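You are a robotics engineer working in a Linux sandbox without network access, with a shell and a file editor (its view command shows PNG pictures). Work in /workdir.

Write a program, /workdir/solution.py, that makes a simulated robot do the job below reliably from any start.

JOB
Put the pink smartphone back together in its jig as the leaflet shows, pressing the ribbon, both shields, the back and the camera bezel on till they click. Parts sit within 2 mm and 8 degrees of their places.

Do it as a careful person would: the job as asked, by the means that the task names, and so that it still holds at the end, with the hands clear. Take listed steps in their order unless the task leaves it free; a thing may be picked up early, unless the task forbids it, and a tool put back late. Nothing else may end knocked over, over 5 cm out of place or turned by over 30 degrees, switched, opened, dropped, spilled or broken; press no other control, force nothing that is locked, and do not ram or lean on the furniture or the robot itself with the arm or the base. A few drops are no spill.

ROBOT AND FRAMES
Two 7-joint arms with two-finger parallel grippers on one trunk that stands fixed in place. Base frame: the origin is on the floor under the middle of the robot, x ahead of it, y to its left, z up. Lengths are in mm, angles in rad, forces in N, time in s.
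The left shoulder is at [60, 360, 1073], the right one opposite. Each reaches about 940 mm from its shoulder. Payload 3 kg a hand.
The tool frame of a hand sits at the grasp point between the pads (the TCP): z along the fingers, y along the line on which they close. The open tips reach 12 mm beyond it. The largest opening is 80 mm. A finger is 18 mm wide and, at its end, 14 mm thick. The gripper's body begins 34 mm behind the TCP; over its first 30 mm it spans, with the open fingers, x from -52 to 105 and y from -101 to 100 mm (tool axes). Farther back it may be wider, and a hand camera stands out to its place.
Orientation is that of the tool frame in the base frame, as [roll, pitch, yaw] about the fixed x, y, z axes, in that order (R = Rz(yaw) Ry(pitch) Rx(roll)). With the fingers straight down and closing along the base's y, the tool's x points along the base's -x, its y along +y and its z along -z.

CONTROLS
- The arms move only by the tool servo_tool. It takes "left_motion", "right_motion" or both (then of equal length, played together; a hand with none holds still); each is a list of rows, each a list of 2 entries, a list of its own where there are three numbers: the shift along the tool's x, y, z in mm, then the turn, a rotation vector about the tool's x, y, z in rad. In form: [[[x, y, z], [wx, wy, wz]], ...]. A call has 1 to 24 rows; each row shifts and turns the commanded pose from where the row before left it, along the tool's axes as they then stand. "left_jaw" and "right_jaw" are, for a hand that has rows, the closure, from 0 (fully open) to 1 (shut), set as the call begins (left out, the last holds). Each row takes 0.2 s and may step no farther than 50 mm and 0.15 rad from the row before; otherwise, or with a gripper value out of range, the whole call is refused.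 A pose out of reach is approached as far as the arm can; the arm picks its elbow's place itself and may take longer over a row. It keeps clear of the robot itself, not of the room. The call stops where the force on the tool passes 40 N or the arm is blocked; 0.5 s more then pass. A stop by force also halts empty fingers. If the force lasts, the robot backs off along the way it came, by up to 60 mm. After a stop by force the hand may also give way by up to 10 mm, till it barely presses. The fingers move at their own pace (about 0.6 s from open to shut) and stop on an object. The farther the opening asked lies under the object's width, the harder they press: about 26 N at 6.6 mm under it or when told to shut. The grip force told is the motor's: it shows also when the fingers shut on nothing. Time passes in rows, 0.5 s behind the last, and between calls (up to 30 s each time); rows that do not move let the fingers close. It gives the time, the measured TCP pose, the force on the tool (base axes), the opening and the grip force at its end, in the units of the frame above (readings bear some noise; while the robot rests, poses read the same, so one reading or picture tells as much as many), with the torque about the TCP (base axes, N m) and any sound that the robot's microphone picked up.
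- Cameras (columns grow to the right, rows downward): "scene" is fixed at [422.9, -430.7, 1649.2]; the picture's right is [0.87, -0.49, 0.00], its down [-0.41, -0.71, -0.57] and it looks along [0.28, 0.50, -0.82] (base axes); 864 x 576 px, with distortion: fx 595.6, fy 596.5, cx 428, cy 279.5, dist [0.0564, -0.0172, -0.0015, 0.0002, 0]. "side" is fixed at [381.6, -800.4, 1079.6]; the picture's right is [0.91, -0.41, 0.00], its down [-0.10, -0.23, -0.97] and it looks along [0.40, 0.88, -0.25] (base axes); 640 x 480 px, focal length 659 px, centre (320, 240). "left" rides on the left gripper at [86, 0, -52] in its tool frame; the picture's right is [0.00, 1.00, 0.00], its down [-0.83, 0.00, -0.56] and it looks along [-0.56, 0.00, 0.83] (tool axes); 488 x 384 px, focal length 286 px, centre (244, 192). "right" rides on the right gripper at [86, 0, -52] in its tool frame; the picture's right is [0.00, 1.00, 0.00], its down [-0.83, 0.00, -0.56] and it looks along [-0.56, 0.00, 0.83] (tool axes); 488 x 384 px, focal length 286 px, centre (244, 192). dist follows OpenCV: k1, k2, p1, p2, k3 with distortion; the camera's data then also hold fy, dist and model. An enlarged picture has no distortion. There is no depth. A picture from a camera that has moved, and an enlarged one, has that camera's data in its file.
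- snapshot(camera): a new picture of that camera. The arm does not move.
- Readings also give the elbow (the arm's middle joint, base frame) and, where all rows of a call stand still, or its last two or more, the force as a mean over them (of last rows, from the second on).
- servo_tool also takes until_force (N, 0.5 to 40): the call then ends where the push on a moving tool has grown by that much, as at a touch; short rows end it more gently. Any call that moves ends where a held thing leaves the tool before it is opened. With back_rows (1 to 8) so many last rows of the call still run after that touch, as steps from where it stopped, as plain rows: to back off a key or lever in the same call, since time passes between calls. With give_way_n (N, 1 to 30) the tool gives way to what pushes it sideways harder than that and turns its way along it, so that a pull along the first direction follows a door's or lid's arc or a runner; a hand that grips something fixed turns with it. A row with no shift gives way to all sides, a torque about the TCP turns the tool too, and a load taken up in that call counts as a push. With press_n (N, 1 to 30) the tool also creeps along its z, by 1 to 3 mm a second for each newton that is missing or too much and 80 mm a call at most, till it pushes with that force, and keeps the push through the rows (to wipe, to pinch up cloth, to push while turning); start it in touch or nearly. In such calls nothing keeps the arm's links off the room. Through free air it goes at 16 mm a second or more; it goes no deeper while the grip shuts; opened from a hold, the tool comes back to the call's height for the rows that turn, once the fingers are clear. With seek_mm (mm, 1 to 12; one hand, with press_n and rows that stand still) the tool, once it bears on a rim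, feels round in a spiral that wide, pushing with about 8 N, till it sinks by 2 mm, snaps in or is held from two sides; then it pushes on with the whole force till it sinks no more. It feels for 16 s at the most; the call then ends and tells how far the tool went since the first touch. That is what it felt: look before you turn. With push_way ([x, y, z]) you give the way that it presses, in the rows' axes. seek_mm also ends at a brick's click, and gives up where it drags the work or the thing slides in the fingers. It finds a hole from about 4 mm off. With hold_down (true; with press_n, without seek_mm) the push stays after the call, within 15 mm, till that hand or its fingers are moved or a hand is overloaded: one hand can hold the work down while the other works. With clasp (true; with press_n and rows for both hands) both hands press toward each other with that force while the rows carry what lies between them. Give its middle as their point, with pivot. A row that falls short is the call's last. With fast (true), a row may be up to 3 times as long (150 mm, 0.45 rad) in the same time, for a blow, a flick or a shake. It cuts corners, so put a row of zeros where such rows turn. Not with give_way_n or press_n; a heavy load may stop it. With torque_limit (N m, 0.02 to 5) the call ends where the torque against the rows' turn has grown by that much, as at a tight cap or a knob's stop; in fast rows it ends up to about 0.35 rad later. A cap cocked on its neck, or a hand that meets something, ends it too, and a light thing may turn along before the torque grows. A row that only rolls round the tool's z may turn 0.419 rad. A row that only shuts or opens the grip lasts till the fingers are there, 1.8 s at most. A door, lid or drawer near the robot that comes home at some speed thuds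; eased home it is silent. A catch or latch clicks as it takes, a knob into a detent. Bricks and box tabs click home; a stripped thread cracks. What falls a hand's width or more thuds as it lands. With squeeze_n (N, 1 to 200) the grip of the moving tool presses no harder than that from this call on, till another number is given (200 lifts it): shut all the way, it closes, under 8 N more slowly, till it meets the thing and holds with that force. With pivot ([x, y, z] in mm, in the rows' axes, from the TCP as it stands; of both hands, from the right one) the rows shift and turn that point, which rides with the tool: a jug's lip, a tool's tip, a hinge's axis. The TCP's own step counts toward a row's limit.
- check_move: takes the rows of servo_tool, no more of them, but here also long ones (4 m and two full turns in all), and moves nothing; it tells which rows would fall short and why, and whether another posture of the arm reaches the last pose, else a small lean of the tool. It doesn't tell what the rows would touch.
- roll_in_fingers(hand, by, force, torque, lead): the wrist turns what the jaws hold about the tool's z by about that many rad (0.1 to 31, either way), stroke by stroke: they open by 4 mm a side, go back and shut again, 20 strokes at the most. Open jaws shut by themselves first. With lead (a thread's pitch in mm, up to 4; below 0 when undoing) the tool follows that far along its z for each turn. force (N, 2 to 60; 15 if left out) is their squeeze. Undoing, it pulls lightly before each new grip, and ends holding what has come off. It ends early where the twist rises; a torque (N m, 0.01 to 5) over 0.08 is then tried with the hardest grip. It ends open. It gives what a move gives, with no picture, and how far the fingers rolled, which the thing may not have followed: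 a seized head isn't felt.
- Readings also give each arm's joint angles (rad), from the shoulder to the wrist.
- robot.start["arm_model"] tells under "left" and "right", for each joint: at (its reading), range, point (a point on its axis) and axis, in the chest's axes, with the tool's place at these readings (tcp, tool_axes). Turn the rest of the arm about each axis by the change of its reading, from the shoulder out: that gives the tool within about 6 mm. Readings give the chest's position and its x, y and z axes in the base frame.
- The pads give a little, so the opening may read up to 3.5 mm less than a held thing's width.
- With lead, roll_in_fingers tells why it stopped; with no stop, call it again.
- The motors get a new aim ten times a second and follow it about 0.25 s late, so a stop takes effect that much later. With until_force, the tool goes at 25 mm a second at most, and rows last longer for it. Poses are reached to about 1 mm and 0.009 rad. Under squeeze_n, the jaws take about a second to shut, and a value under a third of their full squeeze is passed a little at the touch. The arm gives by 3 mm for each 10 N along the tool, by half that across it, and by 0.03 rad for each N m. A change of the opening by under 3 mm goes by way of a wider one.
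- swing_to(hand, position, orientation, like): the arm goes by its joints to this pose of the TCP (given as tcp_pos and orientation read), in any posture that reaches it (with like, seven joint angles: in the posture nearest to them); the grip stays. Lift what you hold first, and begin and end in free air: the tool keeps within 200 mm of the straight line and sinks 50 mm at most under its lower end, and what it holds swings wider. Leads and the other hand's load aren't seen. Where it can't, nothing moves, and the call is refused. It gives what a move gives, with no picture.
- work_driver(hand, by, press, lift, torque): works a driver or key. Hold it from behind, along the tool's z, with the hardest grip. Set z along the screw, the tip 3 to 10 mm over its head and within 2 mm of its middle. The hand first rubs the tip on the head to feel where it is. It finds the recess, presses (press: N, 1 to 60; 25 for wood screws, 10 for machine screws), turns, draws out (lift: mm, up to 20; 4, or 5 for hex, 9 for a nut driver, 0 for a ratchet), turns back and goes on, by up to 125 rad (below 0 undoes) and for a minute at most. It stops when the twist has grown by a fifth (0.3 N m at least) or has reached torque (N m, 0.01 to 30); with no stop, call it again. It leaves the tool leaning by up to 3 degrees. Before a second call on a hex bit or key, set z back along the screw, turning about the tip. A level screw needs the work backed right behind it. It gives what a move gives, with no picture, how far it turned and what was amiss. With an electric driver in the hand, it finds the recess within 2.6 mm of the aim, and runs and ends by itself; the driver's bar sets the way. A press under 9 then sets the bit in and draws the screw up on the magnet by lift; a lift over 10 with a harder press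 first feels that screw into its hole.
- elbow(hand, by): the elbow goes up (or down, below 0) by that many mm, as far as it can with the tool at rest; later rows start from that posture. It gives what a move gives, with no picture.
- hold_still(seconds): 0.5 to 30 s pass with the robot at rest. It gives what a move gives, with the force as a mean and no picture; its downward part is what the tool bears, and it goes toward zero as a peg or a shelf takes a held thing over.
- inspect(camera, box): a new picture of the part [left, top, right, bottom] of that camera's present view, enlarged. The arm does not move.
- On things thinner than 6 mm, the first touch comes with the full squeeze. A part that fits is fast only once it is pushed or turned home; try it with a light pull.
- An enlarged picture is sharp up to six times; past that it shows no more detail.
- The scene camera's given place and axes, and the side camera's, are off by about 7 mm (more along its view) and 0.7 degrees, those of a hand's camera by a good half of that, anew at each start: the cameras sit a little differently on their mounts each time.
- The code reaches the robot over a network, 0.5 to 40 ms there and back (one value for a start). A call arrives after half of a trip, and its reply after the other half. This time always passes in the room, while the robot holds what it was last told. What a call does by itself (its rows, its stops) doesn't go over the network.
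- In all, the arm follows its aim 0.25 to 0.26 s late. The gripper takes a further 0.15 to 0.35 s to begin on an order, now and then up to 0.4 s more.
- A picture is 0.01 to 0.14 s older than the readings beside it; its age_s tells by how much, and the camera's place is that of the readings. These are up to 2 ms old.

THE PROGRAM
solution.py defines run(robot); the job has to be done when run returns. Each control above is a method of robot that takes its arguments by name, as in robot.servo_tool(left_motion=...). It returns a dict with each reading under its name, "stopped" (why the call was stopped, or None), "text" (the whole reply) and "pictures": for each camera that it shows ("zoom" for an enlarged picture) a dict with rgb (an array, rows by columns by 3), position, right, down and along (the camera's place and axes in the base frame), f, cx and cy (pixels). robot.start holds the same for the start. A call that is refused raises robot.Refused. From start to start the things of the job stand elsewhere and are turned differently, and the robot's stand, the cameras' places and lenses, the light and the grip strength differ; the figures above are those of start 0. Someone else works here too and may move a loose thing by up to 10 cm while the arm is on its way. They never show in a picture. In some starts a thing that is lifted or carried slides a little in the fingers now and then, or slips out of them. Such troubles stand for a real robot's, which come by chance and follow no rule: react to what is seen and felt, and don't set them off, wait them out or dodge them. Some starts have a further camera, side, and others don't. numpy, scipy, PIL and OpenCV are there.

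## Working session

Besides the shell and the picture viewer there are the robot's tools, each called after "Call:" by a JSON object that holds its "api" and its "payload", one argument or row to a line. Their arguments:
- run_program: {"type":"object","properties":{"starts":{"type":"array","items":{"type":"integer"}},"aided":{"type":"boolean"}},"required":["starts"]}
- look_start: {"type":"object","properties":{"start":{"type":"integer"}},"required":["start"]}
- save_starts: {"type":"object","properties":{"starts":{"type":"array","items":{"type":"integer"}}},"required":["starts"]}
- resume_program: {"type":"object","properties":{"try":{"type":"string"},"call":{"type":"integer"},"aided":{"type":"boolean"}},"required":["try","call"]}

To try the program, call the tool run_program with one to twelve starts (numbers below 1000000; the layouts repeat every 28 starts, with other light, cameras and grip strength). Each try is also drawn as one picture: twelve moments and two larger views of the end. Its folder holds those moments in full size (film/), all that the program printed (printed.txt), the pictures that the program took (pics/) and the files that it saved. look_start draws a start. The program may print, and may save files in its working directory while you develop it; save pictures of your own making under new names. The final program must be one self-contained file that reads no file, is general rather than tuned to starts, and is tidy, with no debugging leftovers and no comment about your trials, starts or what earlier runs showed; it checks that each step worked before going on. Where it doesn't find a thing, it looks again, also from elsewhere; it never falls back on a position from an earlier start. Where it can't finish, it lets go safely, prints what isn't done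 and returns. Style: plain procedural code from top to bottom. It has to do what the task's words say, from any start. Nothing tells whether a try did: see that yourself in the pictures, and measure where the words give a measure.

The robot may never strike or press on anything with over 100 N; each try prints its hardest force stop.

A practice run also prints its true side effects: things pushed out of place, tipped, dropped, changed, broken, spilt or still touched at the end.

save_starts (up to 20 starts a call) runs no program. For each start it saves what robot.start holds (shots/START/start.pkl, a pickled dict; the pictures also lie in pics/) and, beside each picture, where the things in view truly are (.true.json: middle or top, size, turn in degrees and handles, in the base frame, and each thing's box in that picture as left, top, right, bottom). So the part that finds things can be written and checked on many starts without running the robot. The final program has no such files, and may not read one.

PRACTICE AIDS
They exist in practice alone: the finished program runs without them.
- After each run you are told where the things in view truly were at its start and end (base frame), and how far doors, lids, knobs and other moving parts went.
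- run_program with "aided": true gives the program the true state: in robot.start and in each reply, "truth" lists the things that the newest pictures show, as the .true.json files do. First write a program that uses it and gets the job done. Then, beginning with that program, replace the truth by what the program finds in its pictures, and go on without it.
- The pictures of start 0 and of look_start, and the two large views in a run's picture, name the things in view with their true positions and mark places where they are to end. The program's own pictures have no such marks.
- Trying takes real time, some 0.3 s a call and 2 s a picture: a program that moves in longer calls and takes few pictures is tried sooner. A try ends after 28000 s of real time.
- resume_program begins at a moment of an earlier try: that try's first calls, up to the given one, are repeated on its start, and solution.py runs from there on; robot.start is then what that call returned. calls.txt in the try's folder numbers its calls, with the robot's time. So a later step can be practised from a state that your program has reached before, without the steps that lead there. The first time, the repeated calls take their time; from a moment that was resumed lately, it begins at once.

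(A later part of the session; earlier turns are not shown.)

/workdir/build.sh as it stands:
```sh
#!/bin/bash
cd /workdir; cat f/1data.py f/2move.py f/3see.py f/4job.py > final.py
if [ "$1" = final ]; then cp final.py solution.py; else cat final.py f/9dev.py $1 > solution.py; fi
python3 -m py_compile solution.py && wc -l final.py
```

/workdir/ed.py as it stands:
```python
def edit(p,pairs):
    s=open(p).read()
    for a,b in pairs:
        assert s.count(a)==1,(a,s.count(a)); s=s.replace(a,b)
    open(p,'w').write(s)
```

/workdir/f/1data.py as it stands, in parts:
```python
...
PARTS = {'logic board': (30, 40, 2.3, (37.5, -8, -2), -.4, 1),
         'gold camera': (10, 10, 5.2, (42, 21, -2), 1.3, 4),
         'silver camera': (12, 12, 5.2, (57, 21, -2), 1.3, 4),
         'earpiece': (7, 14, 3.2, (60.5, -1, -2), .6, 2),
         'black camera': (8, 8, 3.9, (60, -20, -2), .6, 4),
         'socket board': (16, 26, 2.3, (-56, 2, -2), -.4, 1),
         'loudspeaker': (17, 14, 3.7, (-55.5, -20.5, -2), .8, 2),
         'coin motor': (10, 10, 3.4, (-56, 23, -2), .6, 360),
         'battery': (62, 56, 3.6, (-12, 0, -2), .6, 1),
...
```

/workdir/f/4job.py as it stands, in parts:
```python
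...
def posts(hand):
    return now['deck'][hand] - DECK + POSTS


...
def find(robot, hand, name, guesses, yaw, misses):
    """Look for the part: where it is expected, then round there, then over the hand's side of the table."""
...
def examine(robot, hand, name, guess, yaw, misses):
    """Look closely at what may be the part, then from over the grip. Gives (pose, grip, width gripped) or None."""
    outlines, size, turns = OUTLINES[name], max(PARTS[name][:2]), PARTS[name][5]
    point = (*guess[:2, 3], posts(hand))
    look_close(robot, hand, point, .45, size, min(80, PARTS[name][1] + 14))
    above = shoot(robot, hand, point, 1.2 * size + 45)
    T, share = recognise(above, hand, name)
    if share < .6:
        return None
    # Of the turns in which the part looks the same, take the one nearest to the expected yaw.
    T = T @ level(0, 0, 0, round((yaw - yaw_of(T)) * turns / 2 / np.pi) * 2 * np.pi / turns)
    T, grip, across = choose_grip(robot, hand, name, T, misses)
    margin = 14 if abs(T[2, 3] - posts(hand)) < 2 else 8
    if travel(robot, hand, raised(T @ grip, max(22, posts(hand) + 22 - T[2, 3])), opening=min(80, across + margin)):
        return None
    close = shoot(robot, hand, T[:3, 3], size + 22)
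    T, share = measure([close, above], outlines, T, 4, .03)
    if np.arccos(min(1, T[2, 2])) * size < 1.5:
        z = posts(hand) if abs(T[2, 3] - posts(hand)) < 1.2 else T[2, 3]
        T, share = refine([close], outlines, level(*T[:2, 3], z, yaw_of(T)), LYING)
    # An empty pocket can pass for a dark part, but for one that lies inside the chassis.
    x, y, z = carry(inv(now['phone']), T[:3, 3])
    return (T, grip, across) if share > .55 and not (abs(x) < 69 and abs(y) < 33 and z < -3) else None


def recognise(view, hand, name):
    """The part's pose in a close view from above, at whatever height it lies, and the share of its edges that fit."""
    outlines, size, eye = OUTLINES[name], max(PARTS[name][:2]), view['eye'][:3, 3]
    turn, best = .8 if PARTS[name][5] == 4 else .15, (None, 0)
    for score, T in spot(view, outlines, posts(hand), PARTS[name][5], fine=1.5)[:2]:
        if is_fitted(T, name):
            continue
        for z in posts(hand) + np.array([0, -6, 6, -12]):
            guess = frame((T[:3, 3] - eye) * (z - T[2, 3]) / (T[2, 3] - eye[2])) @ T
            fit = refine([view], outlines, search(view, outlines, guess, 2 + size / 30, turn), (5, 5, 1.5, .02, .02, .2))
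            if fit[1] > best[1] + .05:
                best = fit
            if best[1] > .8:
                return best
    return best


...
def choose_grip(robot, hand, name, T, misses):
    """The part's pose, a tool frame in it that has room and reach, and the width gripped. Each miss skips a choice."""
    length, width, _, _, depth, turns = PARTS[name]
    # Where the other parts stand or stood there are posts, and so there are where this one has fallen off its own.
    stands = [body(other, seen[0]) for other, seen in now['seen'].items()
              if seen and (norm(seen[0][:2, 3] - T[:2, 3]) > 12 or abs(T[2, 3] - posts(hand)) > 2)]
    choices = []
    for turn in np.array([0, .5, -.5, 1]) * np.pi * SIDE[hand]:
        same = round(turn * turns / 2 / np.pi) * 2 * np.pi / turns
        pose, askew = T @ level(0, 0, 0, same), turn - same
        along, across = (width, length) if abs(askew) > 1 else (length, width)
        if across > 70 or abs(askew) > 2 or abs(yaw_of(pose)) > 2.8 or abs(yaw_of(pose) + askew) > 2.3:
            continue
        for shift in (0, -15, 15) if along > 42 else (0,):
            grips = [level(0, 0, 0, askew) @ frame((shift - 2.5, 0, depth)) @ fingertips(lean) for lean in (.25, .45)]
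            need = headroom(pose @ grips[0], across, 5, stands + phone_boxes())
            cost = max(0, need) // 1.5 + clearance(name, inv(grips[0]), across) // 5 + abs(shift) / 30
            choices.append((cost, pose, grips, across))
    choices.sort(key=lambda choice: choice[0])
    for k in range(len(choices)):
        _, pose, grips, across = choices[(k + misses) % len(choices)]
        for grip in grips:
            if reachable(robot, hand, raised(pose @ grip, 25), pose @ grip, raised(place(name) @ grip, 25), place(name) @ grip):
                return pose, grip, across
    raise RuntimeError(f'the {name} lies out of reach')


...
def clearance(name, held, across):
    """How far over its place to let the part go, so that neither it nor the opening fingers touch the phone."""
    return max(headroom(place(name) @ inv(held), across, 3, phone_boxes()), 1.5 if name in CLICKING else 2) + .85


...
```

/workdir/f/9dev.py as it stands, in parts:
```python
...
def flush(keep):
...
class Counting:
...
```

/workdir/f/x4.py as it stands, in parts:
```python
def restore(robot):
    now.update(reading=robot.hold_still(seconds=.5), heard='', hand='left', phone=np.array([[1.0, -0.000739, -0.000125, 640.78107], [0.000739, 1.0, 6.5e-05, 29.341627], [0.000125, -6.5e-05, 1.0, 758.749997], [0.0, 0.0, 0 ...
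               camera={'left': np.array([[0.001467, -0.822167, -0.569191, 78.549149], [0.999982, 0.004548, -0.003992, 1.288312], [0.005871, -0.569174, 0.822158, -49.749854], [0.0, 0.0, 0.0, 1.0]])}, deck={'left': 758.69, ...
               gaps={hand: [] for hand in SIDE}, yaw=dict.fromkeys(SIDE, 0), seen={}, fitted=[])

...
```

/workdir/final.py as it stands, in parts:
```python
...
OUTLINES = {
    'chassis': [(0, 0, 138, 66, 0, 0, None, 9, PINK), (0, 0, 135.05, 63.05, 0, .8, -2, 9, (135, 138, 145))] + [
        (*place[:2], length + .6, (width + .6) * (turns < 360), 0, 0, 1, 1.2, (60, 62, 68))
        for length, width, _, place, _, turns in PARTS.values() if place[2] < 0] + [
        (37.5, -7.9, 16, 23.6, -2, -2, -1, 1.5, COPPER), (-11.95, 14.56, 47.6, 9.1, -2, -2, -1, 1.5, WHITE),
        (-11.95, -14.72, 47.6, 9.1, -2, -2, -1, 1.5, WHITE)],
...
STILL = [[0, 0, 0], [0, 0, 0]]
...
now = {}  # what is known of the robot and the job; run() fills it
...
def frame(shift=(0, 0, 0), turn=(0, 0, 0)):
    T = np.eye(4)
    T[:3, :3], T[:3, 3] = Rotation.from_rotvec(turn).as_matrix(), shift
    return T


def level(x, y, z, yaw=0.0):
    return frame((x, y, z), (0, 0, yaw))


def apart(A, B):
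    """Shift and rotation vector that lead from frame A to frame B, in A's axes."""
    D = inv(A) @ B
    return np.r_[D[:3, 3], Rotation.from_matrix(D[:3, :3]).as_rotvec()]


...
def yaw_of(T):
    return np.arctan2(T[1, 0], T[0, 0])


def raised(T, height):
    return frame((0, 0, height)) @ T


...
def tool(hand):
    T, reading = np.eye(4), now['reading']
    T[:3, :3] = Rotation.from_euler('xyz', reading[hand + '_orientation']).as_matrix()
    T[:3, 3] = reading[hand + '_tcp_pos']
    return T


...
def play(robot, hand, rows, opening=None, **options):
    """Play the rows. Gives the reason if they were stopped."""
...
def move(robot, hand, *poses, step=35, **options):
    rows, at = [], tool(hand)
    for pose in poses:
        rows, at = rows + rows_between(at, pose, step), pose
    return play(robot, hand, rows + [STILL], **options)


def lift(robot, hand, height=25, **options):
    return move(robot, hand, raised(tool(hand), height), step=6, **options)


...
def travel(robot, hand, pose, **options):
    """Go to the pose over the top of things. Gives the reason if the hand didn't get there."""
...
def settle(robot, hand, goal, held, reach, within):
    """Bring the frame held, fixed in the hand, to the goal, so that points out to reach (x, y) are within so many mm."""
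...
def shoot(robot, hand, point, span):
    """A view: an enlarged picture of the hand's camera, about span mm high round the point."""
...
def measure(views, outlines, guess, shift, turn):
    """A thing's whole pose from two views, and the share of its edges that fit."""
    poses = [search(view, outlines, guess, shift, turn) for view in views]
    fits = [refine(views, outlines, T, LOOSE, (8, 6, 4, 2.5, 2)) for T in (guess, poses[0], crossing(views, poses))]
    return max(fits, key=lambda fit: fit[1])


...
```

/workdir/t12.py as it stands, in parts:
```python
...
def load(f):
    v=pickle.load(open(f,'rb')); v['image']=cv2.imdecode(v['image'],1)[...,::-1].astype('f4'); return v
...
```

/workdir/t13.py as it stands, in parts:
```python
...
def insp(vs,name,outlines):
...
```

```bash
cd /workdir && grep -h -B3 -A3 'stopped in row 3' runs/049_start70/log.txt | cut -c1-200 | head -14; python3 stats.py 049 | grep -v '^ *$' | cut -c1-150; for s in 63 77; do sed -n '/== batt/,/== ribb/p' runs/049_start$s/log.txt | grep -E 'grasp|sight_held|inspect_place|settle' | cut -c1-130; done
```

```text
 381 c273 ... measure n075 (<888.7 339.6 753.4 y1.6 t1.0> 0.92)
 381 c273 .. examine (<888.1 339.6 752.6 y1.6> 14 0.87)
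 384 c275 .. settle 1 [-0.07 0.58 0.49 | -0.2 -0.2 -0.1] 
 387 c276 .. !  stopped in row 3 (left hand): the held thing left the tool; the commanded pose is now the  <891.3 339.2 766.6 y1.8 t14.1> w 13.30 F (-0.50 -0.40 0.20) 
 389 c278 . grasp [0.16 0.01 0.79 | -0.0 -0.0 -0.0] w 13.60 3.30 0.98
 392 c280 .. sight_phone n077 [0.04 0.08 0.05 | -0.0 0.0 0.1] 1.00
 394 c282 .. sight_held n078  at [-0.33 -0.92 9.51 | -0.3 -0.1 -0.0] 0.82
logic board   n12 rel z 4.0(3.6..4.9) F>15:0 share 0.87/0.91  med [ 0.09 -0.02  0.04  0.05  0.1   0.  ] mad [0.11 0.15 0.05 0.23 0.15 0.23] 
gold camera   n12 rel z 2.8(2.6..3.3) F>15:3 share 0.84/0.88  med [ 0.01  0.46  0.15  5.5   0.35 -0.1 ] mad [0.14 0.07 0.04 2.02 1.65 0.83] 
silver camera n12 rel z 2.7(2.2..3.4) F>15:0 share 0.70/0.88  med [ 0.1   0.14  0.16  1.7  -0.1  -0.5 ] mad [0.16 0.15 0.04 0.75 0.6  0.22] 
      049_start61 F 8.0 at [ 0.02 -0.07  3.02  0.2 ] -> [ 0.74  0.23  2.39  4.5  -1.9  -2.4 ] 0.7
earpiece      n12 rel z 3.0(2.5..5.2) F>15:5 share 0.75/0.84  med [-0.1   0.15  0.21 -0.65  0.55  0.25] mad [0.08 0.23 0.08 0.3  1.35 0.3 ] 
black camera  n12 rel z 3.2(2.5..3.9) F>15:4 share 0.81/0.99  med [ 0.13 -0.07  0.08 -0.45 -0.55  0.  ] mad [0.23 0.28 0.02 0.6  0.9  0.  ] 
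      049_start61 F 6.3 at [ 0.    0.1   3.49 -0.2 ] -> [ 0.15 -0.69 -0.49 -1.    0.6  -0.  ] 0.81
socket board  n12 rel z 3.9(3.2..4.6) F>15:0 share 0.82/0.88  med [ 0.14 -0.02  0.13 -0.15  0.2  -0.05] mad [0.18 0.19 0.08 0.23 0.23 0.23] 
      049_start61 F 8.1 at [-0.09 -0.27  3.88  0.3 ] -> [-0.23 -0.27  0.63 -0.7   5.5   0.2 ] 0.89
      049_start77 F 11.3 at [-0.02  0.17  3.27 -0.  ] -> [-0.3  -0.18  0.55 -1.6   5.5   0.9 ] 0.86
loudspeaker   n12 rel z 3.1(2.6..3.5) F>15:0 share 0.86/0.91  med [ 0.06 -0.16  0.23  0.15  0.5   0.1 ] mad [0.17 0.28 0.04 0.22 0.38 0.3 ] 
coin motor    n11 rel z 3.0(2.5..3.5) F>15:2 share 0.75/0.96  med [ 0.15 -0.08 -0.08 -1.    0.4   0.  ] mad [0.18 0.34 0.08 0.45 0.6  0.  ] 
      049_start75 F 8.0 at [ 0.22 -0.23  2.62 -0.1 ] -> [ -0.33  -1.82   1.13 -14.    -0.8   -0.  ] 0.97
battery       n10 rel z 3.0(2.4..3.6) F>15:0 share 0.89/0.95  med [ 0.06  0.04  0.15 -0.25 -0.2   0.  ] mad [0.11 0.12 0.14 0.07 0.15 0.3 ] 
      049_start63 F 8.8 at [ 0.24 -0.13  3.02 -0.1 ] -> [ 1.43  0.05  1.06 -0.   -2.1   0.2 ] 0.96
      049_start75 F 9.8 at [0.05 0.23 3.25 0.  ] -> [ 1.18  0.1   1.08 -0.3  -2.2   0.1 ] 0.99
      049_start77 F 11.0 at [ 0.15  0.14  2.43 -0.  ] -> [-0.03  0.53  1.14  2.1  -0.1  -0.8 ] 0.98
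ribbon        n11 rel z 2.2(1.9..3.0) F>15:3 share 0.90/0.97  med [ 0.13  0.02  1.22 -1.5   0.2   0.  ] mad [0.21 0.17 0.09 0.75 0.15 0.15]           
lower shield  n11 rel z 2.3(1.9..2.8) F>15:0 share 0.84/0.91  med [ 0.3  -0.01  1.54  0.3   0.1  -0.3 ] mad [0.18 0.22 0.23 0.15 0.15 0.3 ]           
      049_start77 F 12.4 at [ 0.22 -0.15  2.72  0.2 ] -> [ 0.18  0.02  2.09  0.2  -0.5   3.5 ] 0.92
upper shield  n11 rel z 3.8(3.6..4.6) F>15:0 share 0.99/1.00  med [0.04 0.12 1.46 0.1  0.   0.1 ] mad [0.42 0.04 0.08 0.15 0.15 0.15]      4   4  
back          n11 rel z 2.1(1.6..2.7) F>15:0 share 0.93/0.97  med [ 0.16 -0.03  0.51  0.5   0.1  -0.1 ] mad [0.32 0.24 0.13 0.3  0.15 0.15]    7 4 4 4
      049_start72 F 7.2 at [ 0.31 -0.2   2.46  0.1 ] -> [-0.23 -0.72  0.39  0.6   0.1   0.  ] 0.94
      049_start73 F 8.8 at [ 0.03  0.18  1.86 -0.  ] -> [-0.86 -0.19  0.38  0.5  -0.   -0.1 ] 0.99
bezel         n11 rel z 2.5(1.9..3.0) F>15:0 share 0.91/1.00  med [ 0.16 -0.02  1.12  0.3  -0.1  -0.2 ] mad [0.14 0.14 0.14 0.75 0.15 0.15]          3
 422 c297 .. settle 2 [0.34 0.03 0.19 | -0.3 -0.1 0.1] 
 428 c300 . grasp [-0.67 -0.02 0.03 | -0.0 0.2 0.0] w 55.50 8.80 0.98
 433 c304 .. sight_held n094  at [1.49 -0.53 7.34 | 0.2 -0.0 -0.0] 0.97
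 438 c309 .. settle 5 [0.26 -0.14 -0.04 | 0.2 -0.0 -0.1] 
 438 c310 .. sight_held n095  at [0.24 -0.13 3.02 | 0.2 -0.0 -0.1] 0.92
 445 c316 .. inspect_place [1.43 0.05 1.06 | -0.0 -2.1 0.2]
 452 c318 ... settle 0 [-0.09 0.37 -0.30 | 0.2 -0.1 0.0] 
 461 c325 .. inspect_place [-0.44 0.39 0.16 | -0.2 -0.1 0.1]
 466 c346 .. settle 1 [0.34 0.58 -0.33 | 0.1 0.1 0.1] 
 471 c349 . grasp [-0.47 -0.01 -0.04 | -0.0 0.4 -0.0] w 55.10 11.00 0.96
 476 c353 .. sight_held n103  at [-1.80 0.12 8.14 | 0.1 -0.2 -0.0] 0.86
 482 c358 .. settle 5 [0.32 0.14 -0.59 | 0.2 -0.2 -0.0] 
 482 c359 .. sight_held n104  at [0.15 0.14 2.43 | 0.1 -0.2 -0.0] 0.98
 488 c365 .. inspect_place [-0.03 0.53 1.14 | 2.1 -0.1 -0.8]
 496 c367 ... settle 0 [-0.35 0.14 0.20 | 0.1 0.1 0.1] 
 504 c374 .. inspect_place [-0.11 -0.36 0.04 | -0.2 -0.1 0.0]
```

```bash
cd /workdir && cat > t18.py <<'EOF'
from t13 import *
name='black camera'; R=[];E=[]
for d in sorted(glob.glob('runs/04[4689]*')):
    for tag,L in (('blackc',R),('earpie',E)):
        fs=sorted(glob.glob(f'{d}/n*_{tag}_inspect.pkl'))[-2:]
        if len(fs)<2: continue
        try: e,s,st=insp([load(f) for f in fs],name,OUTLINES[name][1:])
        except KeyError: continue
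        L.append((round(s,2),round(e[2],2),round(norm(e[:2]),1)))
print('real',sorted(R)[:8],sorted(R,key=lambda r:r[1])[:6]); print('empty',sorted(E)[-10:])
EOF
python3 t18.py | sed 's/np.float64//g'
```

```text
real [(0.0, (0.0), (0.0)), (0.0, (0.0), (0.0)), (0.0, (-0.0), (0.0)), (0.0, (0.0), (0.0)), (0.0, (-0.0), (0.0)), (0.0, (0.0), (0.0)), (0.0, (0.0), (0.0)), (0.0, (0.0), (0.0))] [((0.81), (-0.5), (0.7)), ((0.96), (-0.04), (0.3)), (0.0, (0.0), (0.0)), (0.0, (0.0), (0.0)), (0.0, (-0.0), (0.0)), (0.0, (0.0), (0.0))]
empty [((0.86), (-3.58), (1.2)), ((0.86), (-3.55), (1.2)), ((0.86), (-3.54), (1.2)), ((0.86), (-3.43), (1.2)), ((0.88), (-3.65), (1.1)), ((0.88), (-3.61), (1.2)), ((0.88), (-3.6), (1.2)), ((0.88), (-3.52), (1.2)), ((0.89), (-3.61), (1.2)), ((1.0), (-0.72), (0.5))]
```

```bash
cd /workdir && cat > t18.py <<'EOF'
from t13 import *
name='black camera'; R=[];E=[]
for d in sorted(glob.glob('runs/04[4689]*')):
    for tag,L in (('blackc',R),('earpie',E)):
        fs=sorted(glob.glob(f'{d}/n*_{tag}_inspect.pkl'))[-2:]
        if len(fs)<2: continue
        vs=[load(f) for f in fs]
        try: e,s,st=insp(vs,name,OUTLINES[name][1:])
        except KeyError: continue
        L.append('%.2f z%.2f %.1f %s %s'%(s,e[2],norm(e[:2]),d[5:],fs[0].split('/')[-1][:4]))
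print('real',len(R),sum(r.startswith('0.00') for r in R),sorted(R)[:3],sorted(R)[-3:]); print('empty',len(E),[e for e in E if float(e.split()[1][1:])>-2.5])
EOF
python3 t18.py; grep -h -A16 '== black' runs/04[89]*/log.txt | grep inspect_place | awk '{print $7}' | sort -n | tr '\n' ' '
```

```text
real 46 10 ['0.00 z-0.00 0.0 046_start24 n071', '0.00 z-0.00 0.0 046_start35 n060', '0.00 z0.00 0.0 046_start11 n061'] ['1.00 z0.12 0.4 044_start17 n065', '1.00 z0.12 0.4 049_start83 n062', '1.00 z0.18 0.3 048_start66 n061']
empty 48 ['0.60 z-0.63 1.0 044_start11 n051', '0.58 z-0.73 1.1 044_start13 n056', '0.60 z-0.71 1.0 044_start17 n055', '0.61 z-0.63 1.1 044_start19 n051', '0.60 z-0.68 1.0 044_start2 n052', '0.60 z-0.64 1.0 044_start21 n054', '0.61 z-0.58 1.0 044_start23 n054', '0.60 z-0.70 1.0 044_start3 n056', '0.57 z-0.72 1.0 044_start4 n054', '0.58 z-0.73 1.1 046_start11 n051', '0.61 z-0.78 1.1 046_start17 n053', '0.58 z-0.66 1.0 046_start34 n051', '0.62 z-0.68 0.9 046_start35 n052', '1.00 z-0.72 0.5 046_start37 n053', '0.61 z-0.77 1.0 046_start40 n052', '0.61 z-0.61 1.0 046_start46 n050', '0.56 z-0.69 1.1 046_start48 n051', '0.62 z-0.78 1.0 046_start50 n052', '0.60 z-0.62 1.0 046_start53 n053', '0.56 z-0.78 1.0 046_start54 n054', '0.56 z-0.76 1.1 048_start24 n055', '0.60 z-0.79 1.1 048_start40 n050', '0.58 z-0.71 1.0 048_start56 n049', '0.60 z-0.67 1.0 048_start58 n052', '0.58 z-0.67 1.1 048_start59 n053', '0.57 z-0.79 1.2 048_start64 n055', '0.60 z-0.67 1.1 048_start69 n052', '0.61 z-0.62 1.1 049_start62 n051', '0.62 z-0.76 1.1 049_start67 n049', '0.61 z-0.56 1.0 049_start70 n054', '0.61 z-0.71 1.0 049_start72 n051', '0.60 z-0.69 1.0 049_start75 n051', '0.60 z-0.82 0.9 049_start77 n060', '0.60 z-0.65 1.1 049_start79 n053', '0.61 z-0.77 0.9 049_start83 n054']
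0.03 0.05 0.06 0.06 0.07 0.07 0.08 0.08 0.08 0.12 0.15 0.18 0.33 
```

```bash
cd /workdir && cat > e53.py <<'EOF'
from ed import edit
edit('f/1data.py', [("'coin motor': (10, 10, 3.4, (-56, 23, -2), .6, 360)", "'coin motor': (10, 10, 3.4, (-56, 23, -2), -.2, 360)")])
edit('f/4job.py', [
('''    T, grip, across = choose_grip(robot, hand, name, T, misses)
    margin = 14 if abs(T[2, 3] - posts(hand)) < 2 else 8
    if travel(robot, hand, raised(T @ grip, max(22, posts(hand) + 22 - T[2, 3])), opening=min(80, across + margin)):
        return None
    close = shoot(robot, hand, T[:3, 3], size + 22)
    T, share = measure([close, above], outlines, T, 4, .03)
''', '''    for look in range(2):
        guess, grip, across = choose_grip(robot, hand, name, T, misses)
        opening = min(80, across + (14 if abs(guess[2, 3] - posts(hand)) < 2 else 8))
        if travel(robot, hand, raised(guess @ grip, max(22, posts(hand) + 22 - guess[2, 3])), opening=opening):
            return None
        close = shoot(robot, hand, guess[:3, 3], size + 22)
        T, share = measure_aslant([close, above], name, guess)
        if share < .55 or max(abs(apart(guess, T)) / (4, 4, 4, .2, .2, 9)) < 1:
            break
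'''),
('''def recognise(view, hand, name):
''', '''def measure_aslant(views, name, guess):
    """Measure a part that may have come down aslant on something."""
    T, share = measure(views, OUTLINES[name], guess, 4, .03)
    most = np.minimum(.35, 8 / np.array(PARTS[name][1::-1]))
    for a in np.arange(8 if share < .7 else 0) * np.pi / 4:
        fit = measure(views, OUTLINES[name], guess @ frame(turn=(*most * (np.cos(a), np.sin(a)), 0)), 12, .03)
        if fit[1] > max(.65, share + .05):
            T, share = fit
    return T, share


def recognise(view, hand, name):
'''),
('''            cost = max(0, need) // 1.5 + clearance(name, inv(grips[0]), across) // 5 + abs(shift) / 30
''', '''            roll = abs((pose @ grips[0])[2, 1])
            cost = max(0, need) // 1.5 + clearance(name, inv(grips[0]), across) // 5 + roll // .15 + abs(shift) / 30
'''),
])
EOF
python3 e53.py && ./build.sh && cat mkres.py && sed -n 343,345p runs/049_start71/calls.txt; cat f/r16.py | cut -c1-300; cat f/xb.py
```

```text
1019 final.py
# usage: python3 mkres.py RUN nNNN  -> prints a python snippet that rebuilds `now` as it stood at that view
import sys, glob, pickle, numpy as np
run, tag = sys.argv[1:3]
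cams = {}; st = None
for f in sorted(glob.glob(f'runs/{run}/n*.pkl')):
    v = pickle.load(open(f, 'rb'))
    st = v['state']
    if 'calibra' not in f and 'inspect' in f: cams[st['hand']] = np.linalg.inv(v['tool']) @ v['eye']
    if f.split('/')[-1].startswith(tag): break
r = lambda a: 'np.array(%s)' % np.round(a, 6).tolist()
print(f"""def restore(robot):
    now.update(reading=robot.hold_still(seconds=.5), snaps={sum(n in ('ribbon','lower shield','upper shield','back','bezel') for n in st['fitted'])}, pops=0, hand={st['hand']!r}, phone={r(st['phone'])}, pulled=128.0,
               camera={{{', '.join(f'{h!r}: {r(c)}' for h, c in cams.items())}}}, deck={ {h: round(float(z), 2) for h, z in st['deck'].items()} },
               gaps={{hand: [] for hand in SIDE}}, yaw=dict.fromkeys(SIDE, 0), seen={{}}, fitted={st['fitted']})
""")
343 461.1 s servo_tool
344 462.9 s servo_tool
345 464.8 s servo_tool
def restore(robot):
    now.update(reading=robot.hold_still(seconds=.5), heard='', hand='left', phone=np.array([[1.0, -0.000739, -0.000125, 640.78107], [0.000739, 1.0, 6.5e-05, 29.341627], [0.000125, -6.5e-05, 1.0, 758.749997], [0.0, 0.0, 0.0, 1.0]]), pulled=128.0,
               camera={'left': np.array([[0.001467, -0.822167, -0.569191, 78.549149], [0.999982, 0.004548, -0.003992, 1.288312], [0.005871, -0.569174, 0.822158, -49.749854], [0.0, 0.0, 0.0, 1.0]])}, deck={'left': 758.69, 'right': 758.89},
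               gaps={hand: [] for hand in SIDE}, yaw=dict.fromkeys(SIDE, 0), seen={}, fitted=[])

def run(robot):
    restore(robot); h = 'left'; name = 'gold camera'; now['fitted'] = ['logic board']
    guess = level(741, 267, 753); spot_ = level(650, 130, now['deck'][h] - DECK)
    gf = lambda: '%.1f/%.0f' % (now['reading'][h + '_grip_width'], now['reading'][h + '_grasp_force'])
    for k, (under, sq, relax, gap) in enumerate([(2.5, 10, None, 4), (2.5, 10, 2, 4), (1.2, 10, None, 4), (2.5, 5, None, 4), (9.9, 5, None, 4), (2.5, 10, None, 10)] * 2):
        T, grip, across = find(robot, h, name, [guess], 0, 0)
        pose = T @ grip
        move(robot, h, raised(pose, 2), step=5, until_force=3); move(robot, h, raised(pose, -.3), step=1, until_force=2)
        out = []
        play(robot, h, [STILL] * 7, opening=across - under, squeeze_n=sq); out.append(gf())
        view = shoot(robot, h, T[:3, 3], 22); held = inv(grip); held[[0, 2], 3] = (inv(view['tool']) @ T)[[0, 2], 3]
        lift(robot, h, 22); out.append(gf())
        goal = raised(spot_, 2.8)
        travel(robot, h, raised(goal, 8) @ inv(held)); move(robot, h, goal @ inv(held), step=2); out.append(gf())
        if relax: play(robot, h, [STILL] * 3, opening=across - under, squeeze_n=relax); out.append(gf())
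        view = shoot(robot, h, goal[:3, 3], 45); held = sight_held(view, name, held); P, _ = refine([view], OUTLINES[name], view['tool'] @ held, (.7, .3, .05, .002, .01, .02))
        play(robot, h, [STILL] * 4, opening=across + gap)
        view = shoot(robot, h, goal[:3, 3], 45); G = level(*P[:2, 3], spot_[2, 3], yaw_of(P))
        Q, s = refine([view], OUTLINES[name], search(view, OUTLINES[name], G, 3, .2), LYING)
        print(under, sq, relax, gap, ' '.join(out), 'z %.1f' % (P[2, 3] - spot_[2, 3]), fmt(apart(G, Q)), '%.2f' % s)
        lift(robot, h); guess = Q
    flush(0)
```

```bash
cd /workdir && python3 mkres.py 049_start71 n086 > f/xc.py && cat >> f/xc.py <<'EOF'
def run(robot):
    robot = Counting(robot); restore(robot)
    now['seen'] = {'coin motor': [level(583, 24, 780)]}
    try: fit(robot, 'left', 'coin motor'); print('fitted')
    except Exception: print(traceback.format_exc()[-600:])
    flush(0)
EOF
./build.sh f/xc.py
```

```text
1019 final.py
```

Call:
{"api": "resume_program", "payload": {
  "try": "049_start71",
  "call": 344
}}

```text
start 71: the program ran to its end; ended at 501 s after 29 calls; force stops 0; side effects: pr jig was pushed out of place; picture: runs/050_start71/film.png
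truly, at the start (base frame, mm): blue logic board middle [868.0, 321.0, 754.0], turned -101.0 degrees; green socket board middle [856.0, 258.0, 754.0], turned -101.0 degrees; loudspeaker module middle [845.0, 205.0, 755.0], turned -101.0 degrees; large silver camera middle [808.0, 338.0, 756.0], turned -101.0 degrees; gold wide camera middle [797.0, 281.0, 756.0], turned -101.0 degrees; silver flat battery middle [861.0, -292.0, 755.0], turned -96.0 degrees; orange ribbon strip middle [839.0, -366.0, 753.0], turned -96.0 degrees; steel upper shield middle [768.0, -281.0, 755.0], turned -96.0 degrees; black lower shield middle [719.0, -340.0, 755.0], turned -96.0 degrees; pink back shell middle [795.0, -445.0, 756.0], turned -96.0 degrees; camera bezel middle [731.0, 235.0, 754.0], turned -101.0 degrees; teal sorting board middle [795.0, -363.0, 748.0], turned -96.0 degrees; pink phone chassis middle [765.0, -20.0, 757.0], turned -90.0 degrees; aluminium phone jig middle [765.0, -20.0, 749.0], turned -90.0 degrees
truly, at the end (base frame, mm): blue logic board middle [679.0, -28.0, 758.0], turned -90.0 degrees; green socket board middle [586.0, -18.0, 758.0], turned -90.0 degrees; loudspeaker module middle [587.0, -41.0, 759.0], turned -90.0 degrees; large silver camera middle [699.0, 1.0, 760.0], turned -91.0 degrees; gold wide camera middle [684.0, 1.0, 760.0], turned -90.0 degrees; red earpiece middle [702.0, -21.0, 759.0], turned -90.0 degrees; coin motor middle [586.0, 3.0, 759.0], turned 37.0 degrees; silver flat battery middle [861.0, -292.0, 755.0], turned -96.0 degrees; orange ribbon strip middle [839.0, -366.0, 753.0], turned -96.0 degrees; steel upper shield middle [768.0, -281.0, 755.0], turned -96.0 degrees; black lower shield middle [719.0, -340.0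, 755.0], turned -96.0 degrees; pink back shell middle [795.0, -445.0, 756.0], turned -96.0 degrees; camera bezel middle [731.0, 235.0, 754.0], turned -101.0 degrees; pink phone chassis middle [642.0, -20.0, 757.0], turned -90.0 degrees; aluminium phone jig middle [642.0, -20.0, 749.0], turned -90.0 degrees; white sorting board middle [797.0, 281.0, 746.0], turned -101.0 degrees
fitted
```

```bash
cd /workdir && python3 - <<'EOF'
import json,glob
f=sorted(glob.glob('shots/*/pics/*scene*.true.json'))[0]; d=json.load(open(f)); print(json.dumps(d)[:700])
EOF
python3 mkres.py 049_start71 n082 > f/xc.py && cat >> f/xc.py <<'EOF'
def run(robot):
    restore(robot); h = 'left'; name = 'coin motor'
    def true():
        r = robot.snapshot(camera=h); t = r['truth']
        t = t if isinstance(t, list) else sum(([x] if isinstance(x, dict) else list(x) for x in t.values()), [])
        c = [x for x in t if 'coin' in str(x.get('name'))]
        return c[0] if c else None
    guess = level(742, 291.5, 753)
    for k, a in enumerate([11.25, 11.25, 0, 0, 5.6, 5.6, 11.25, -11.25, 0, 8, 14, 22.5, 11.25, 0]):
        T, grip, across = find(robot, h, name, [guess], 0, 0)
        c0 = true()
        if k == 0: print(c0)
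        key = [q for q in c0 if 'turn' in q][0]
        y0 = (c0[key] + 90 + 11 + 11.25) % 22.5 - 11.25 - 11
        T = level(*T[:3, 3], np.radians(y0 + a)); pose = T @ grip
        travel(robot, h, raised(pose, 20))
        move(robot, h, raised(pose, 2), step=5, until_force=3); settle(robot, h, pose, np.eye(4), (0, 0), .6)
        jaw = np.degrees(yaw_of(tool(h) @ inv(grip))) - y0
        play(robot, h, [STILL] * 9, opening=across - 3.5, squeeze_n=6)
        c1 = true(); rd = now['reading']
        play(robot, h, [STILL] * 4, opening=across + 6); lift(robot, h)
        c2 = true()
        print('jaw %.1f' % jaw, c0[key], c1 and c1[key], c2 and c2[key], rd[h + '_grip_width'], rd[h + '_grasp_force'], c2 and c2['middle'], flush=True)
        guess = T
    flush(0)
EOF
./build.sh f/xc.py
```

```text
{"time_s": 0.0, "things": [{"name": "blue logic board", "centre": [818.0, 368.0, 754.0], "size": [40.0, 30.0, 2.0], "yaw": -111.0, "tilt": 0, "foot_top_z": [753.0, 755.0], "box": [389, 163, 405, 179]}, {"name": "green socket board", "centre": [795.0, 309.0, 754.0], "size": [26.0, 16.0, 2.0], "yaw": -111.0, "tilt": 0, "foot_top_z": [753.0, 755.0], "box": [396, 188, 406, 198]}, {"name": "loudspeaker module", "centre": [775.0, 258.0, 755.0], "size": [14.0, 17.0, 4.0], "yaw": -111.0, "tilt": 0, "foot_top_z": [753.0, 757.0], "box": [399, 209, 409, 216]}, {"name": "large silver camera", "centre": [762.0, 397.0, 756.0], "size": [12.0, 12.0, 5.0], "yaw": -111.0, "tilt": 0, "foot_top_z": [753.0, 758.
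1019 final.py
```

Call:
{"api": "resume_program", "payload": {
  "try": "049_start71",
  "call": 327,
  "aided": true
}}

```text
start 71: the program crashed; ended at 447 s after 7 calls; force stops 0; side effects: pr jig was pushed out of place; picture: runs/051_start71/film.png
truly, at the start (base frame, mm): blue logic board middle [868.0, 321.0, 754.0], turned -101.0 degrees; green socket board middle [856.0, 258.0, 754.0], turned -101.0 degrees; loudspeaker module middle [845.0, 205.0, 755.0], turned -101.0 degrees; large silver camera middle [808.0, 338.0, 756.0], turned -101.0 degrees; gold wide camera middle [797.0, 281.0, 756.0], turned -101.0 degrees; silver flat battery middle [861.0, -292.0, 755.0], turned -96.0 degrees; orange ribbon strip middle [839.0, -366.0, 753.0], turned -96.0 degrees; steel upper shield middle [768.0, -281.0, 755.0], turned -96.0 degrees; black lower shield middle [719.0, -340.0, 755.0], turned -96.0 degrees; pink back shell middle [795.0, -445.0, 756.0], turned -96.0 degrees; camera bezel middle [731.0, 235.0, 754.0], turned -101.0 degrees; teal sorting board middle [795.0, -363.0, 748.0], turned -96.0 degrees; pink phone chassis middle [765.0, -20.0, 757.0], turned -90.0 degrees; aluminium phone jig middle [765.0, -20.0, 749.0], turned -90.0 degrees
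truly, at the end (base frame, mm): blue logic board middle [679.0, -28.0, 758.0], turned -90.0 degrees; green socket board middle [586.0, -18.0, 758.0], turned -90.0 degrees; loudspeaker module middle [586.0, -41.0, 759.0], turned -90.0 degrees; large silver camera middle [699.0, 1.0, 760.0], turned -91.0 degrees; gold wide camera middle [684.0, 1.0, 760.0], turned -90.0 degrees; red earpiece middle [702.0, -21.0, 759.0], turned -90.0 degrees; coin motor middle [742.0, 292.0, 755.0], turned -101.0 degrees; silver flat battery middle [861.0, -292.0, 755.0], turned -96.0 degrees; orange ribbon strip middle [839.0, -366.0, 753.0], turned -96.0 degrees; steel upper shield middle [768.0, -281.0, 755.0], turned -96.0 degrees; black lower shield middle [719.0, -340.0, 755.0], turned -96.0 degrees; pink back shell middle [795.0, -445.0, 756.0], turned -96.0 degrees; camera bezel middle [731.0, 235.0, 754.0], turned -101.0 degrees; white sorting board middle [797.0, 281.0, 746.0], turned -101.0 degrees; pink phone chassis middle [642.0, -20.0, 757.0], turned -90.0 degrees; aluminium phone jig middle [642.0, -20.0, 749.0], turned -90.0 degrees
{'name': 'coin motor', 'centre': [742.0, 292.0, 755.0], 'size': [10.0, 10.0, 3.0], 'yaw': -101.0, 'tilt': 0, 'foot_top_z': [753.0, 756.0]}
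Traceback (most recent call last):
  File "solution.py", line 1137, in run
    key = [q for q in c0 if 'turn' in q][0]
          ~~~~~~~~~~~~~~~~~~~~~~~~~~~~~~^^^
IndexError: list index out of range
```

```bash
cd /workdir && sed -i "s/key = \[q for q in c0 if 'turn' in q\]\[0\]/key = 'yaw'/; s/c2\['middle'\]/c2['centre']/; /if k == 0: print(c0)/d" f/xc.py && ./build.sh f/xc.py && tail -22 f/xc.py
```

```text
1019 final.py
    def true():
        r = robot.snapshot(camera=h); t = r['truth']
        t = t if isinstance(t, list) else sum(([x] if isinstance(x, dict) else list(x) for x in t.values()), [])
        c = [x for x in t if 'coin' in str(x.get('name'))]
        return c[0] if c else None
    guess = level(742, 291.5, 753)
    for k, a in enumerate([11.25, 11.25, 0, 0, 5.6, 5.6, 11.25, -11.25, 0, 8, 14, 22.5, 11.25, 0]):
        T, grip, across = find(robot, h, name, [guess], 0, 0)
        c0 = true()
        key = 'yaw'
        y0 = (c0[key] + 90 + 11 + 11.25) % 22.5 - 11.25 - 11
        T = level(*T[:3, 3], np.radians(y0 + a)); pose = T @ grip
        travel(robot, h, raised(pose, 20))
        move(robot, h, raised(pose, 2), step=5, until_force=3); settle(robot, h, pose, np.eye(4), (0, 0), .6)
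        jaw = np.degrees(yaw_of(tool(h) @ inv(grip))) - y0
        play(robot, h, [STILL] * 9, opening=across - 3.5, squeeze_n=6)
        c1 = true(); rd = now['reading']
        play(robot, h, [STILL] * 4, opening=across + 6); lift(robot, h)
        c2 = true()
        print('jaw %.1f' % jaw, c0[key], c1 and c1[key], c2 and c2[key], rd[h + '_grip_width'], rd[h + '_grasp_force'], c2 and c2['centre'], flush=True)
        guess = T
    flush(0)
```

Call:
{"api": "resume_program", "payload": {
  "try": "049_start71",
  "call": 327,
  "aided": true
}}

```text
start 71: the program ran to its end; ended at 680 s after 228 calls; force stops 0; side effects: pr jig was pushed out of place; picture: runs/052_start71/film.png
truly, at the start (base frame, mm): blue logic board middle [868.0, 321.0, 754.0], turned -101.0 degrees; green socket board middle [856.0, 258.0, 754.0], turned -101.0 degrees; loudspeaker module middle [845.0, 205.0, 755.0], turned -101.0 degrees; large silver camera middle [808.0, 338.0, 756.0], turned -101.0 degrees; gold wide camera middle [797.0, 281.0, 756.0], turned -101.0 degrees; silver flat battery middle [861.0, -292.0, 755.0], turned -96.0 degrees; orange ribbon strip middle [839.0, -366.0, 753.0], turned -96.0 degrees; steel upper shield middle [768.0, -281.0, 755.0], turned -96.0 degrees; black lower shield middle [719.0, -340.0, 755.0], turned -96.0 degrees; pink back shell middle [795.0, -445.0, 756.0], turned -96.0 degrees; camera bezel middle [731.0, 235.0, 754.0], turned -101.0 degrees; teal sorting board middle [795.0, -363.0, 748.0], turned -96.0 degrees; pink phone chassis middle [765.0, -20.0, 757.0], turned -90.0 degrees; aluminium phone jig middle [765.0, -20.0, 749.0], turned -90.0 degrees
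truly, at the end (base frame, mm): blue logic board middle [679.0, -28.0, 758.0], turned -90.0 degrees; green socket board middle [586.0, -18.0, 758.0], turned -90.0 degrees; loudspeaker module middle [586.0, -41.0, 759.0], turned -90.0 degrees; large silver camera middle [699.0, 1.0, 760.0], turned -91.0 degrees; gold wide camera middle [684.0, 1.0, 760.0], turned -90.0 degrees; red earpiece middle [702.0, -21.0, 759.0], turned -90.0 degrees; coin motor middle [742.0, 293.0, 755.0], turned -102.0 degrees; silver flat battery middle [861.0, -292.0, 755.0], turned -96.0 degrees; orange ribbon strip middle [839.0, -366.0, 753.0], turned -96.0 degrees; steel upper shield middle [768.0, -281.0, 755.0], turned -96.0 degrees; black lower shield middle [719.0, -340.0, 755.0], turned -96.0 degrees; pink back shell middle [795.0, -445.0, 756.0], turned -96.0 degrees; camera bezel middle [731.0, 235.0, 754.0], turned -101.0 degrees; white sorting board middle [797.0, 281.0, 746.0], turned -101.0 degrees; pink phone chassis middle [642.0, -20.0, 757.0], turned -90.0 degrees; aluminium phone jig middle [642.0, -20.0, 749.0], turned -90.0 degrees
jaw 11.1 -101.0 -101.0 -101.0 8.9 14.6 [742.0, 291.0, 755.0]
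jaw 11.0 -101.0 -101.0 -101.0 9.1 13.4 [742.0, 291.0, 755.0]
jaw 0.2 -101.0 -101.0 -101.0 9.1 13.5 [742.0, 291.0, 755.0]
jaw -0.2 -101.0 -101.0 -101.0 9.5 3.7 [742.0, 291.0, 755.0]
jaw 5.5 -101.0 -101.0 -101.0 9.0 12.7 [742.0, 291.0, 755.0]
jaw 5.7 -101.0 -102.0 -102.0 9.4 4.5 [742.0, 292.0, 755.0]
jaw 11.3 -102.0 -102.0 -102.0 9.0 13.1 [742.0, 291.0, 755.0]
jaw -11.1 -102.0 -102.0 -102.0 9.2 12.0 [742.0, 291.0, 755.0]
jaw 0.0 -102.0 -102.0 -102.0 8.8 14.0 [742.0, 291.0, 755.0]
jaw 8.2 -102.0 -102.0 -102.0 9.6 4.0 [742.0, 291.0, 755.0]
jaw 13.8 -102.0 -102.0 -102.0 9.7 4.1 [742.0, 292.0, 755.0]
jaw 22.4 -102.0 -102.0 -102.0 8.9 12.6 [742.0, 292.0, 755.0]
jaw 11.0 -102.0 -102.0 -102.0 9.4 3.5 [742.0, 292.0, 755.0]
jaw 0.0 -102.0 -102.0 -102.0 9.4 4.6 [742.0, 293.0, 755.0]
```

```bash
cd /workdir && python3 mkres.py 049_start71 n082 > f/xc.py && cat >> f/xc.py <<'EOF'
class Tell(Counting):
    def __getattr__(s, n):
        x = Counting.__getattr__(s, n)
        if n != 'inspect': return x
        def g(**k):
            r = x(**k); t = r['truth']
            t = t if isinstance(t, list) else sum(([x] if isinstance(x, dict) else list(x) for x in t.values()), [])
            c = [x for x in t if 'coin' in str(x.get('name'))]
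            print(STACK[-1], c and (c[0]['centre'], c[0]['yaw'], c[0]['tilt']), 'tool %.1f' % np.degrees(yaw_of(tool('left')))); return r
        return g
def run(robot):
    robot = Tell(robot); restore(robot); now['yaw']['left'] = np.radians(-11)
    now['seen'] = {'coin motor': [level(742, 291.5, 753)]}
    try: fit(robot, 'left', 'coin motor'); print('fitted')
    except Exception: print(traceback.format_exc()[-600:])
    flush(0)
EOF
./build.sh f/xc.py
```

```text
1019 final.py
```

Call:
{"api": "resume_program", "payload": {
  "try": "049_start71",
  "call": 327,
  "aided": true
}}

```text
start 71: the program ran to its end; ended at 513 s after 67 calls; force stops 0; side effects: pr jig was pushed out of place; picture: runs/053_start71/film.png
truly, at the start (base frame, mm): blue logic board middle [868.0, 321.0, 754.0], turned -101.0 degrees; green socket board middle [856.0, 258.0, 754.0], turned -101.0 degrees; loudspeaker module middle [845.0, 205.0, 755.0], turned -101.0 degrees; large silver camera middle [808.0, 338.0, 756.0], turned -101.0 degrees; gold wide camera middle [797.0, 281.0, 756.0], turned -101.0 degrees; silver flat battery middle [861.0, -292.0, 755.0], turned -96.0 degrees; orange ribbon strip middle [839.0, -366.0, 753.0], turned -96.0 degrees; steel upper shield middle [768.0, -281.0, 755.0], turned -96.0 degrees; black lower shield middle [719.0, -340.0, 755.0], turned -96.0 degrees; pink back shell middle [795.0, -445.0, 756.0], turned -96.0 degrees; camera bezel middle [731.0, 235.0, 754.0], turned -101.0 degrees; teal sorting board middle [795.0, -363.0, 748.0], turned -96.0 degrees; pink phone chassis middle [765.0, -20.0, 757.0], turned -90.0 degrees; aluminium phone jig middle [765.0, -20.0, 749.0], turned -90.0 degrees
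truly, at the end (base frame, mm): blue logic board middle [679.0, -28.0, 758.0], turned -90.0 degrees; green socket board middle [586.0, -18.0, 758.0], turned -90.0 degrees; loudspeaker module middle [586.0, -41.0, 759.0], turned -90.0 degrees; large silver camera middle [699.0, 1.0, 760.0], turned -91.0 degrees; gold wide camera middle [684.0, 1.0, 760.0], turned -90.0 degrees; red earpiece middle [702.0, -21.0, 759.0], turned -90.0 degrees; coin motor middle [586.0, 3.0, 759.0], turned -87.0 degrees; silver flat battery middle [861.0, -292.0, 755.0], turned -96.0 degrees; orange ribbon strip middle [839.0, -366.0, 753.0], turned -96.0 degrees; steel upper shield middle [768.0, -281.0, 755.0], turned -96.0 degrees; black lower shield middle [719.0, -340.0, 755.0], turned -96.0 degrees; pink back shell middle [795.0, -445.0, 756.0], turned -96.0 degrees; camera bezel middle [731.0, 235.0, 754.0], turned -101.0 degrees; pink phone chassis middle [642.0, -20.0, 757.0], turned -90.0 degrees; aluminium phone jig middle [642.0, -20.0, 749.0], turned -90.0 degrees; white sorting board middle [797.0, 281.0, 746.0], turned -101.0 degrees
examine ([742.0, 292.0, 755.0], -101.0, 0) tool -0.3
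examine ([742.0, 292.0, 755.0], -101.0, 0) tool -11.3
grasp ([742.0, 292.0, 755.0], -101.0, 1) tool -13.3
deliver [] tool 0.5
deliver ([586.0, 2.0, 766.0], -88.0, 1) tool 0.0
deliver ([585.0, 3.0, 763.0], -87.0, 1) tool 0.0
deliver ([586.0, 3.0, 763.0], -87.0, 1) tool 0.0
deliver ([586.0, 3.0, 762.0], -87.0, 1) tool 0.0
inspect_place ([586.0, 3.0, 759.0], -87.0, 0) tool -0.1
inspect_place ([586.0, 3.0, 759.0], -87.0, 0) tool 0.2
fitted
```

```bash
cd /workdir && for r in 049_start73 049_start77 048_start64 048_start69 048_start66 049_start63; do echo $r $(grep -A4 '== loudsp' runs/$r/log.txt | grep -o 'examine (<[^>]*>'); sed -n '/== coin/,/fit None/p' runs/$r/log.txt | grep -E 'examine|grasp|sight_held|inspect_place' | cut -c10-110; done
```

```text
049_start73 examine (<787.1 199.6 753.3 y-4.2>
 .. examine (<674.0 273.8 753.3 y-3.7> 10 1.00)
 . grasp [2.09 -0.04 -0.34 | 0.0 0.1 -0.0] w 9.20 5.70 0.98
 .. sight_held n082  at [0.82 0.22 6.45 | 0.1 0.1 0.3] 1.00
 .. sight_held n083  at [0.04 -0.32 3.26 | 0.1 0.1 0.3] 1.00
 .. inspect_place [0.27 -0.31 -0.10 | -0.1 0.0 -0.0]
049_start77 examine (<774.2 198.7 753.1 y-10.1>
 .. examine (<670.5 285.3 753.1 y-8.7> 10 0.99)
 . grasp [-2.62 -0.13 -1.10 | 0.1 -5.0 0.0] w 9.20 24.70 0.91
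 .. sight_held n092  at [0.42 -1.44 6.24 | -0.3 -0.2 0.1] 0.98
 .. sight_held n093  at [-0.19 -0.06 3.19 | -0.3 -0.1 -0.2] 1.00
 .. sight_held n094  at [0.25 -0.09 2.61 | -0.3 -0.2 -0.1] 1.00
 .. sight_held n095  at [-0.19 0.25 2.83 | -0.3 -0.2 -0.1] 1.00
 .. inspect_place [0.17 0.24 -0.09 | -1.3 0.4 -0.0]
048_start64 examine (<857.9 188.0 752.9 y13.8>
 .. examine (<727.7 223.7 752.9 y13.3> 10 0.97)
 . grasp [1.37 0.09 -0.33 | 0.0 0.6 -0.0] w 9.40 16.40 0.97
 .. sight_held n086  at [0.58 0.33 6.11 | 0.0 0.1 -0.2] 1.00
 .. sight_held n087  at [-0.07 -0.17 2.63 | 0.0 0.0 -0.3] 1.00
 .. inspect_place [-0.38 -0.27 -0.04 | -0.5 0.1 0.0]
048_start69 examine (<778.0 126.2 753.3 y-22.8>
 .. examine (<694.2 232.3 753.3 y-22.4> 10 1.00)
 . grasp [-0.31 -0.12 -0.38 | -0.0 -0.2 -0.0] w 8.90 11.40 0.61
 .. sight_held n082  at [1.60 -0.58 8.19 | -0.1 -0.0 0.1] 0.82
 .. sight_held n083  at [0.05 0.18 2.71 | -0.1 -0.0 0.1] 0.84
 .. inspect_place [-0.06 0.03 -0.00 | -0.7 -0.4 0.0]
048_start66 examine (<837.0 243.5 753.0 y-4.7>
 .. examine (<724.7 318.7 753.0 y-5.0> 10 0.97)
 . grasp [-0.59 -0.12 -0.38 | -0.0 0.4 0.0] w 8.50 18.50 1.00
 .. sight_held n084 (SLID [-1.76 0.02 -0.06 | -0.0 1.7 0.0]) at [-0.72 0.37 7.00 | -0.2 1.6 -0.1] 0.6
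 .. sight_held n085  at [-0.34 -0.01 3.04 | -0.2 0.0 -0.2] 0.64
 .. sight_held n086  at [-0.13 0.17 2.47 | -0.2 0.0 -0.2] 0.48
 .. inspect_place [-0.06 -0.04 -0.01 | -1.0 0.1 0.0]
049_start63 examine (<791.1 361.3 752.8 y14.3>
 .. examine (<660.1 395.8 752.9 y14.3> 10 0.97)
 . grasp [-0.04 0.20 0.11 | 0.0 0.4 -0.0] w 9.00 7.40 0.95
 .. sight_held n084  at [0.69 0.07 6.63 | -0.1 0.0 0.0] 0.88
 .. sight_held n085  at [-0.28 -0.18 2.97 | -0.1 -0.0 0.0] 1.00
 .. sight_held n086  at [0.03 0.14 2.97 | -0.1 0.0 0.1] 1.00
 .. inspect_place [0.14 0.17 -0.06 | -0.7 0.5 0.0]
```

```bash
cd /workdir && ./build.sh
```

```text
1019 final.py
```

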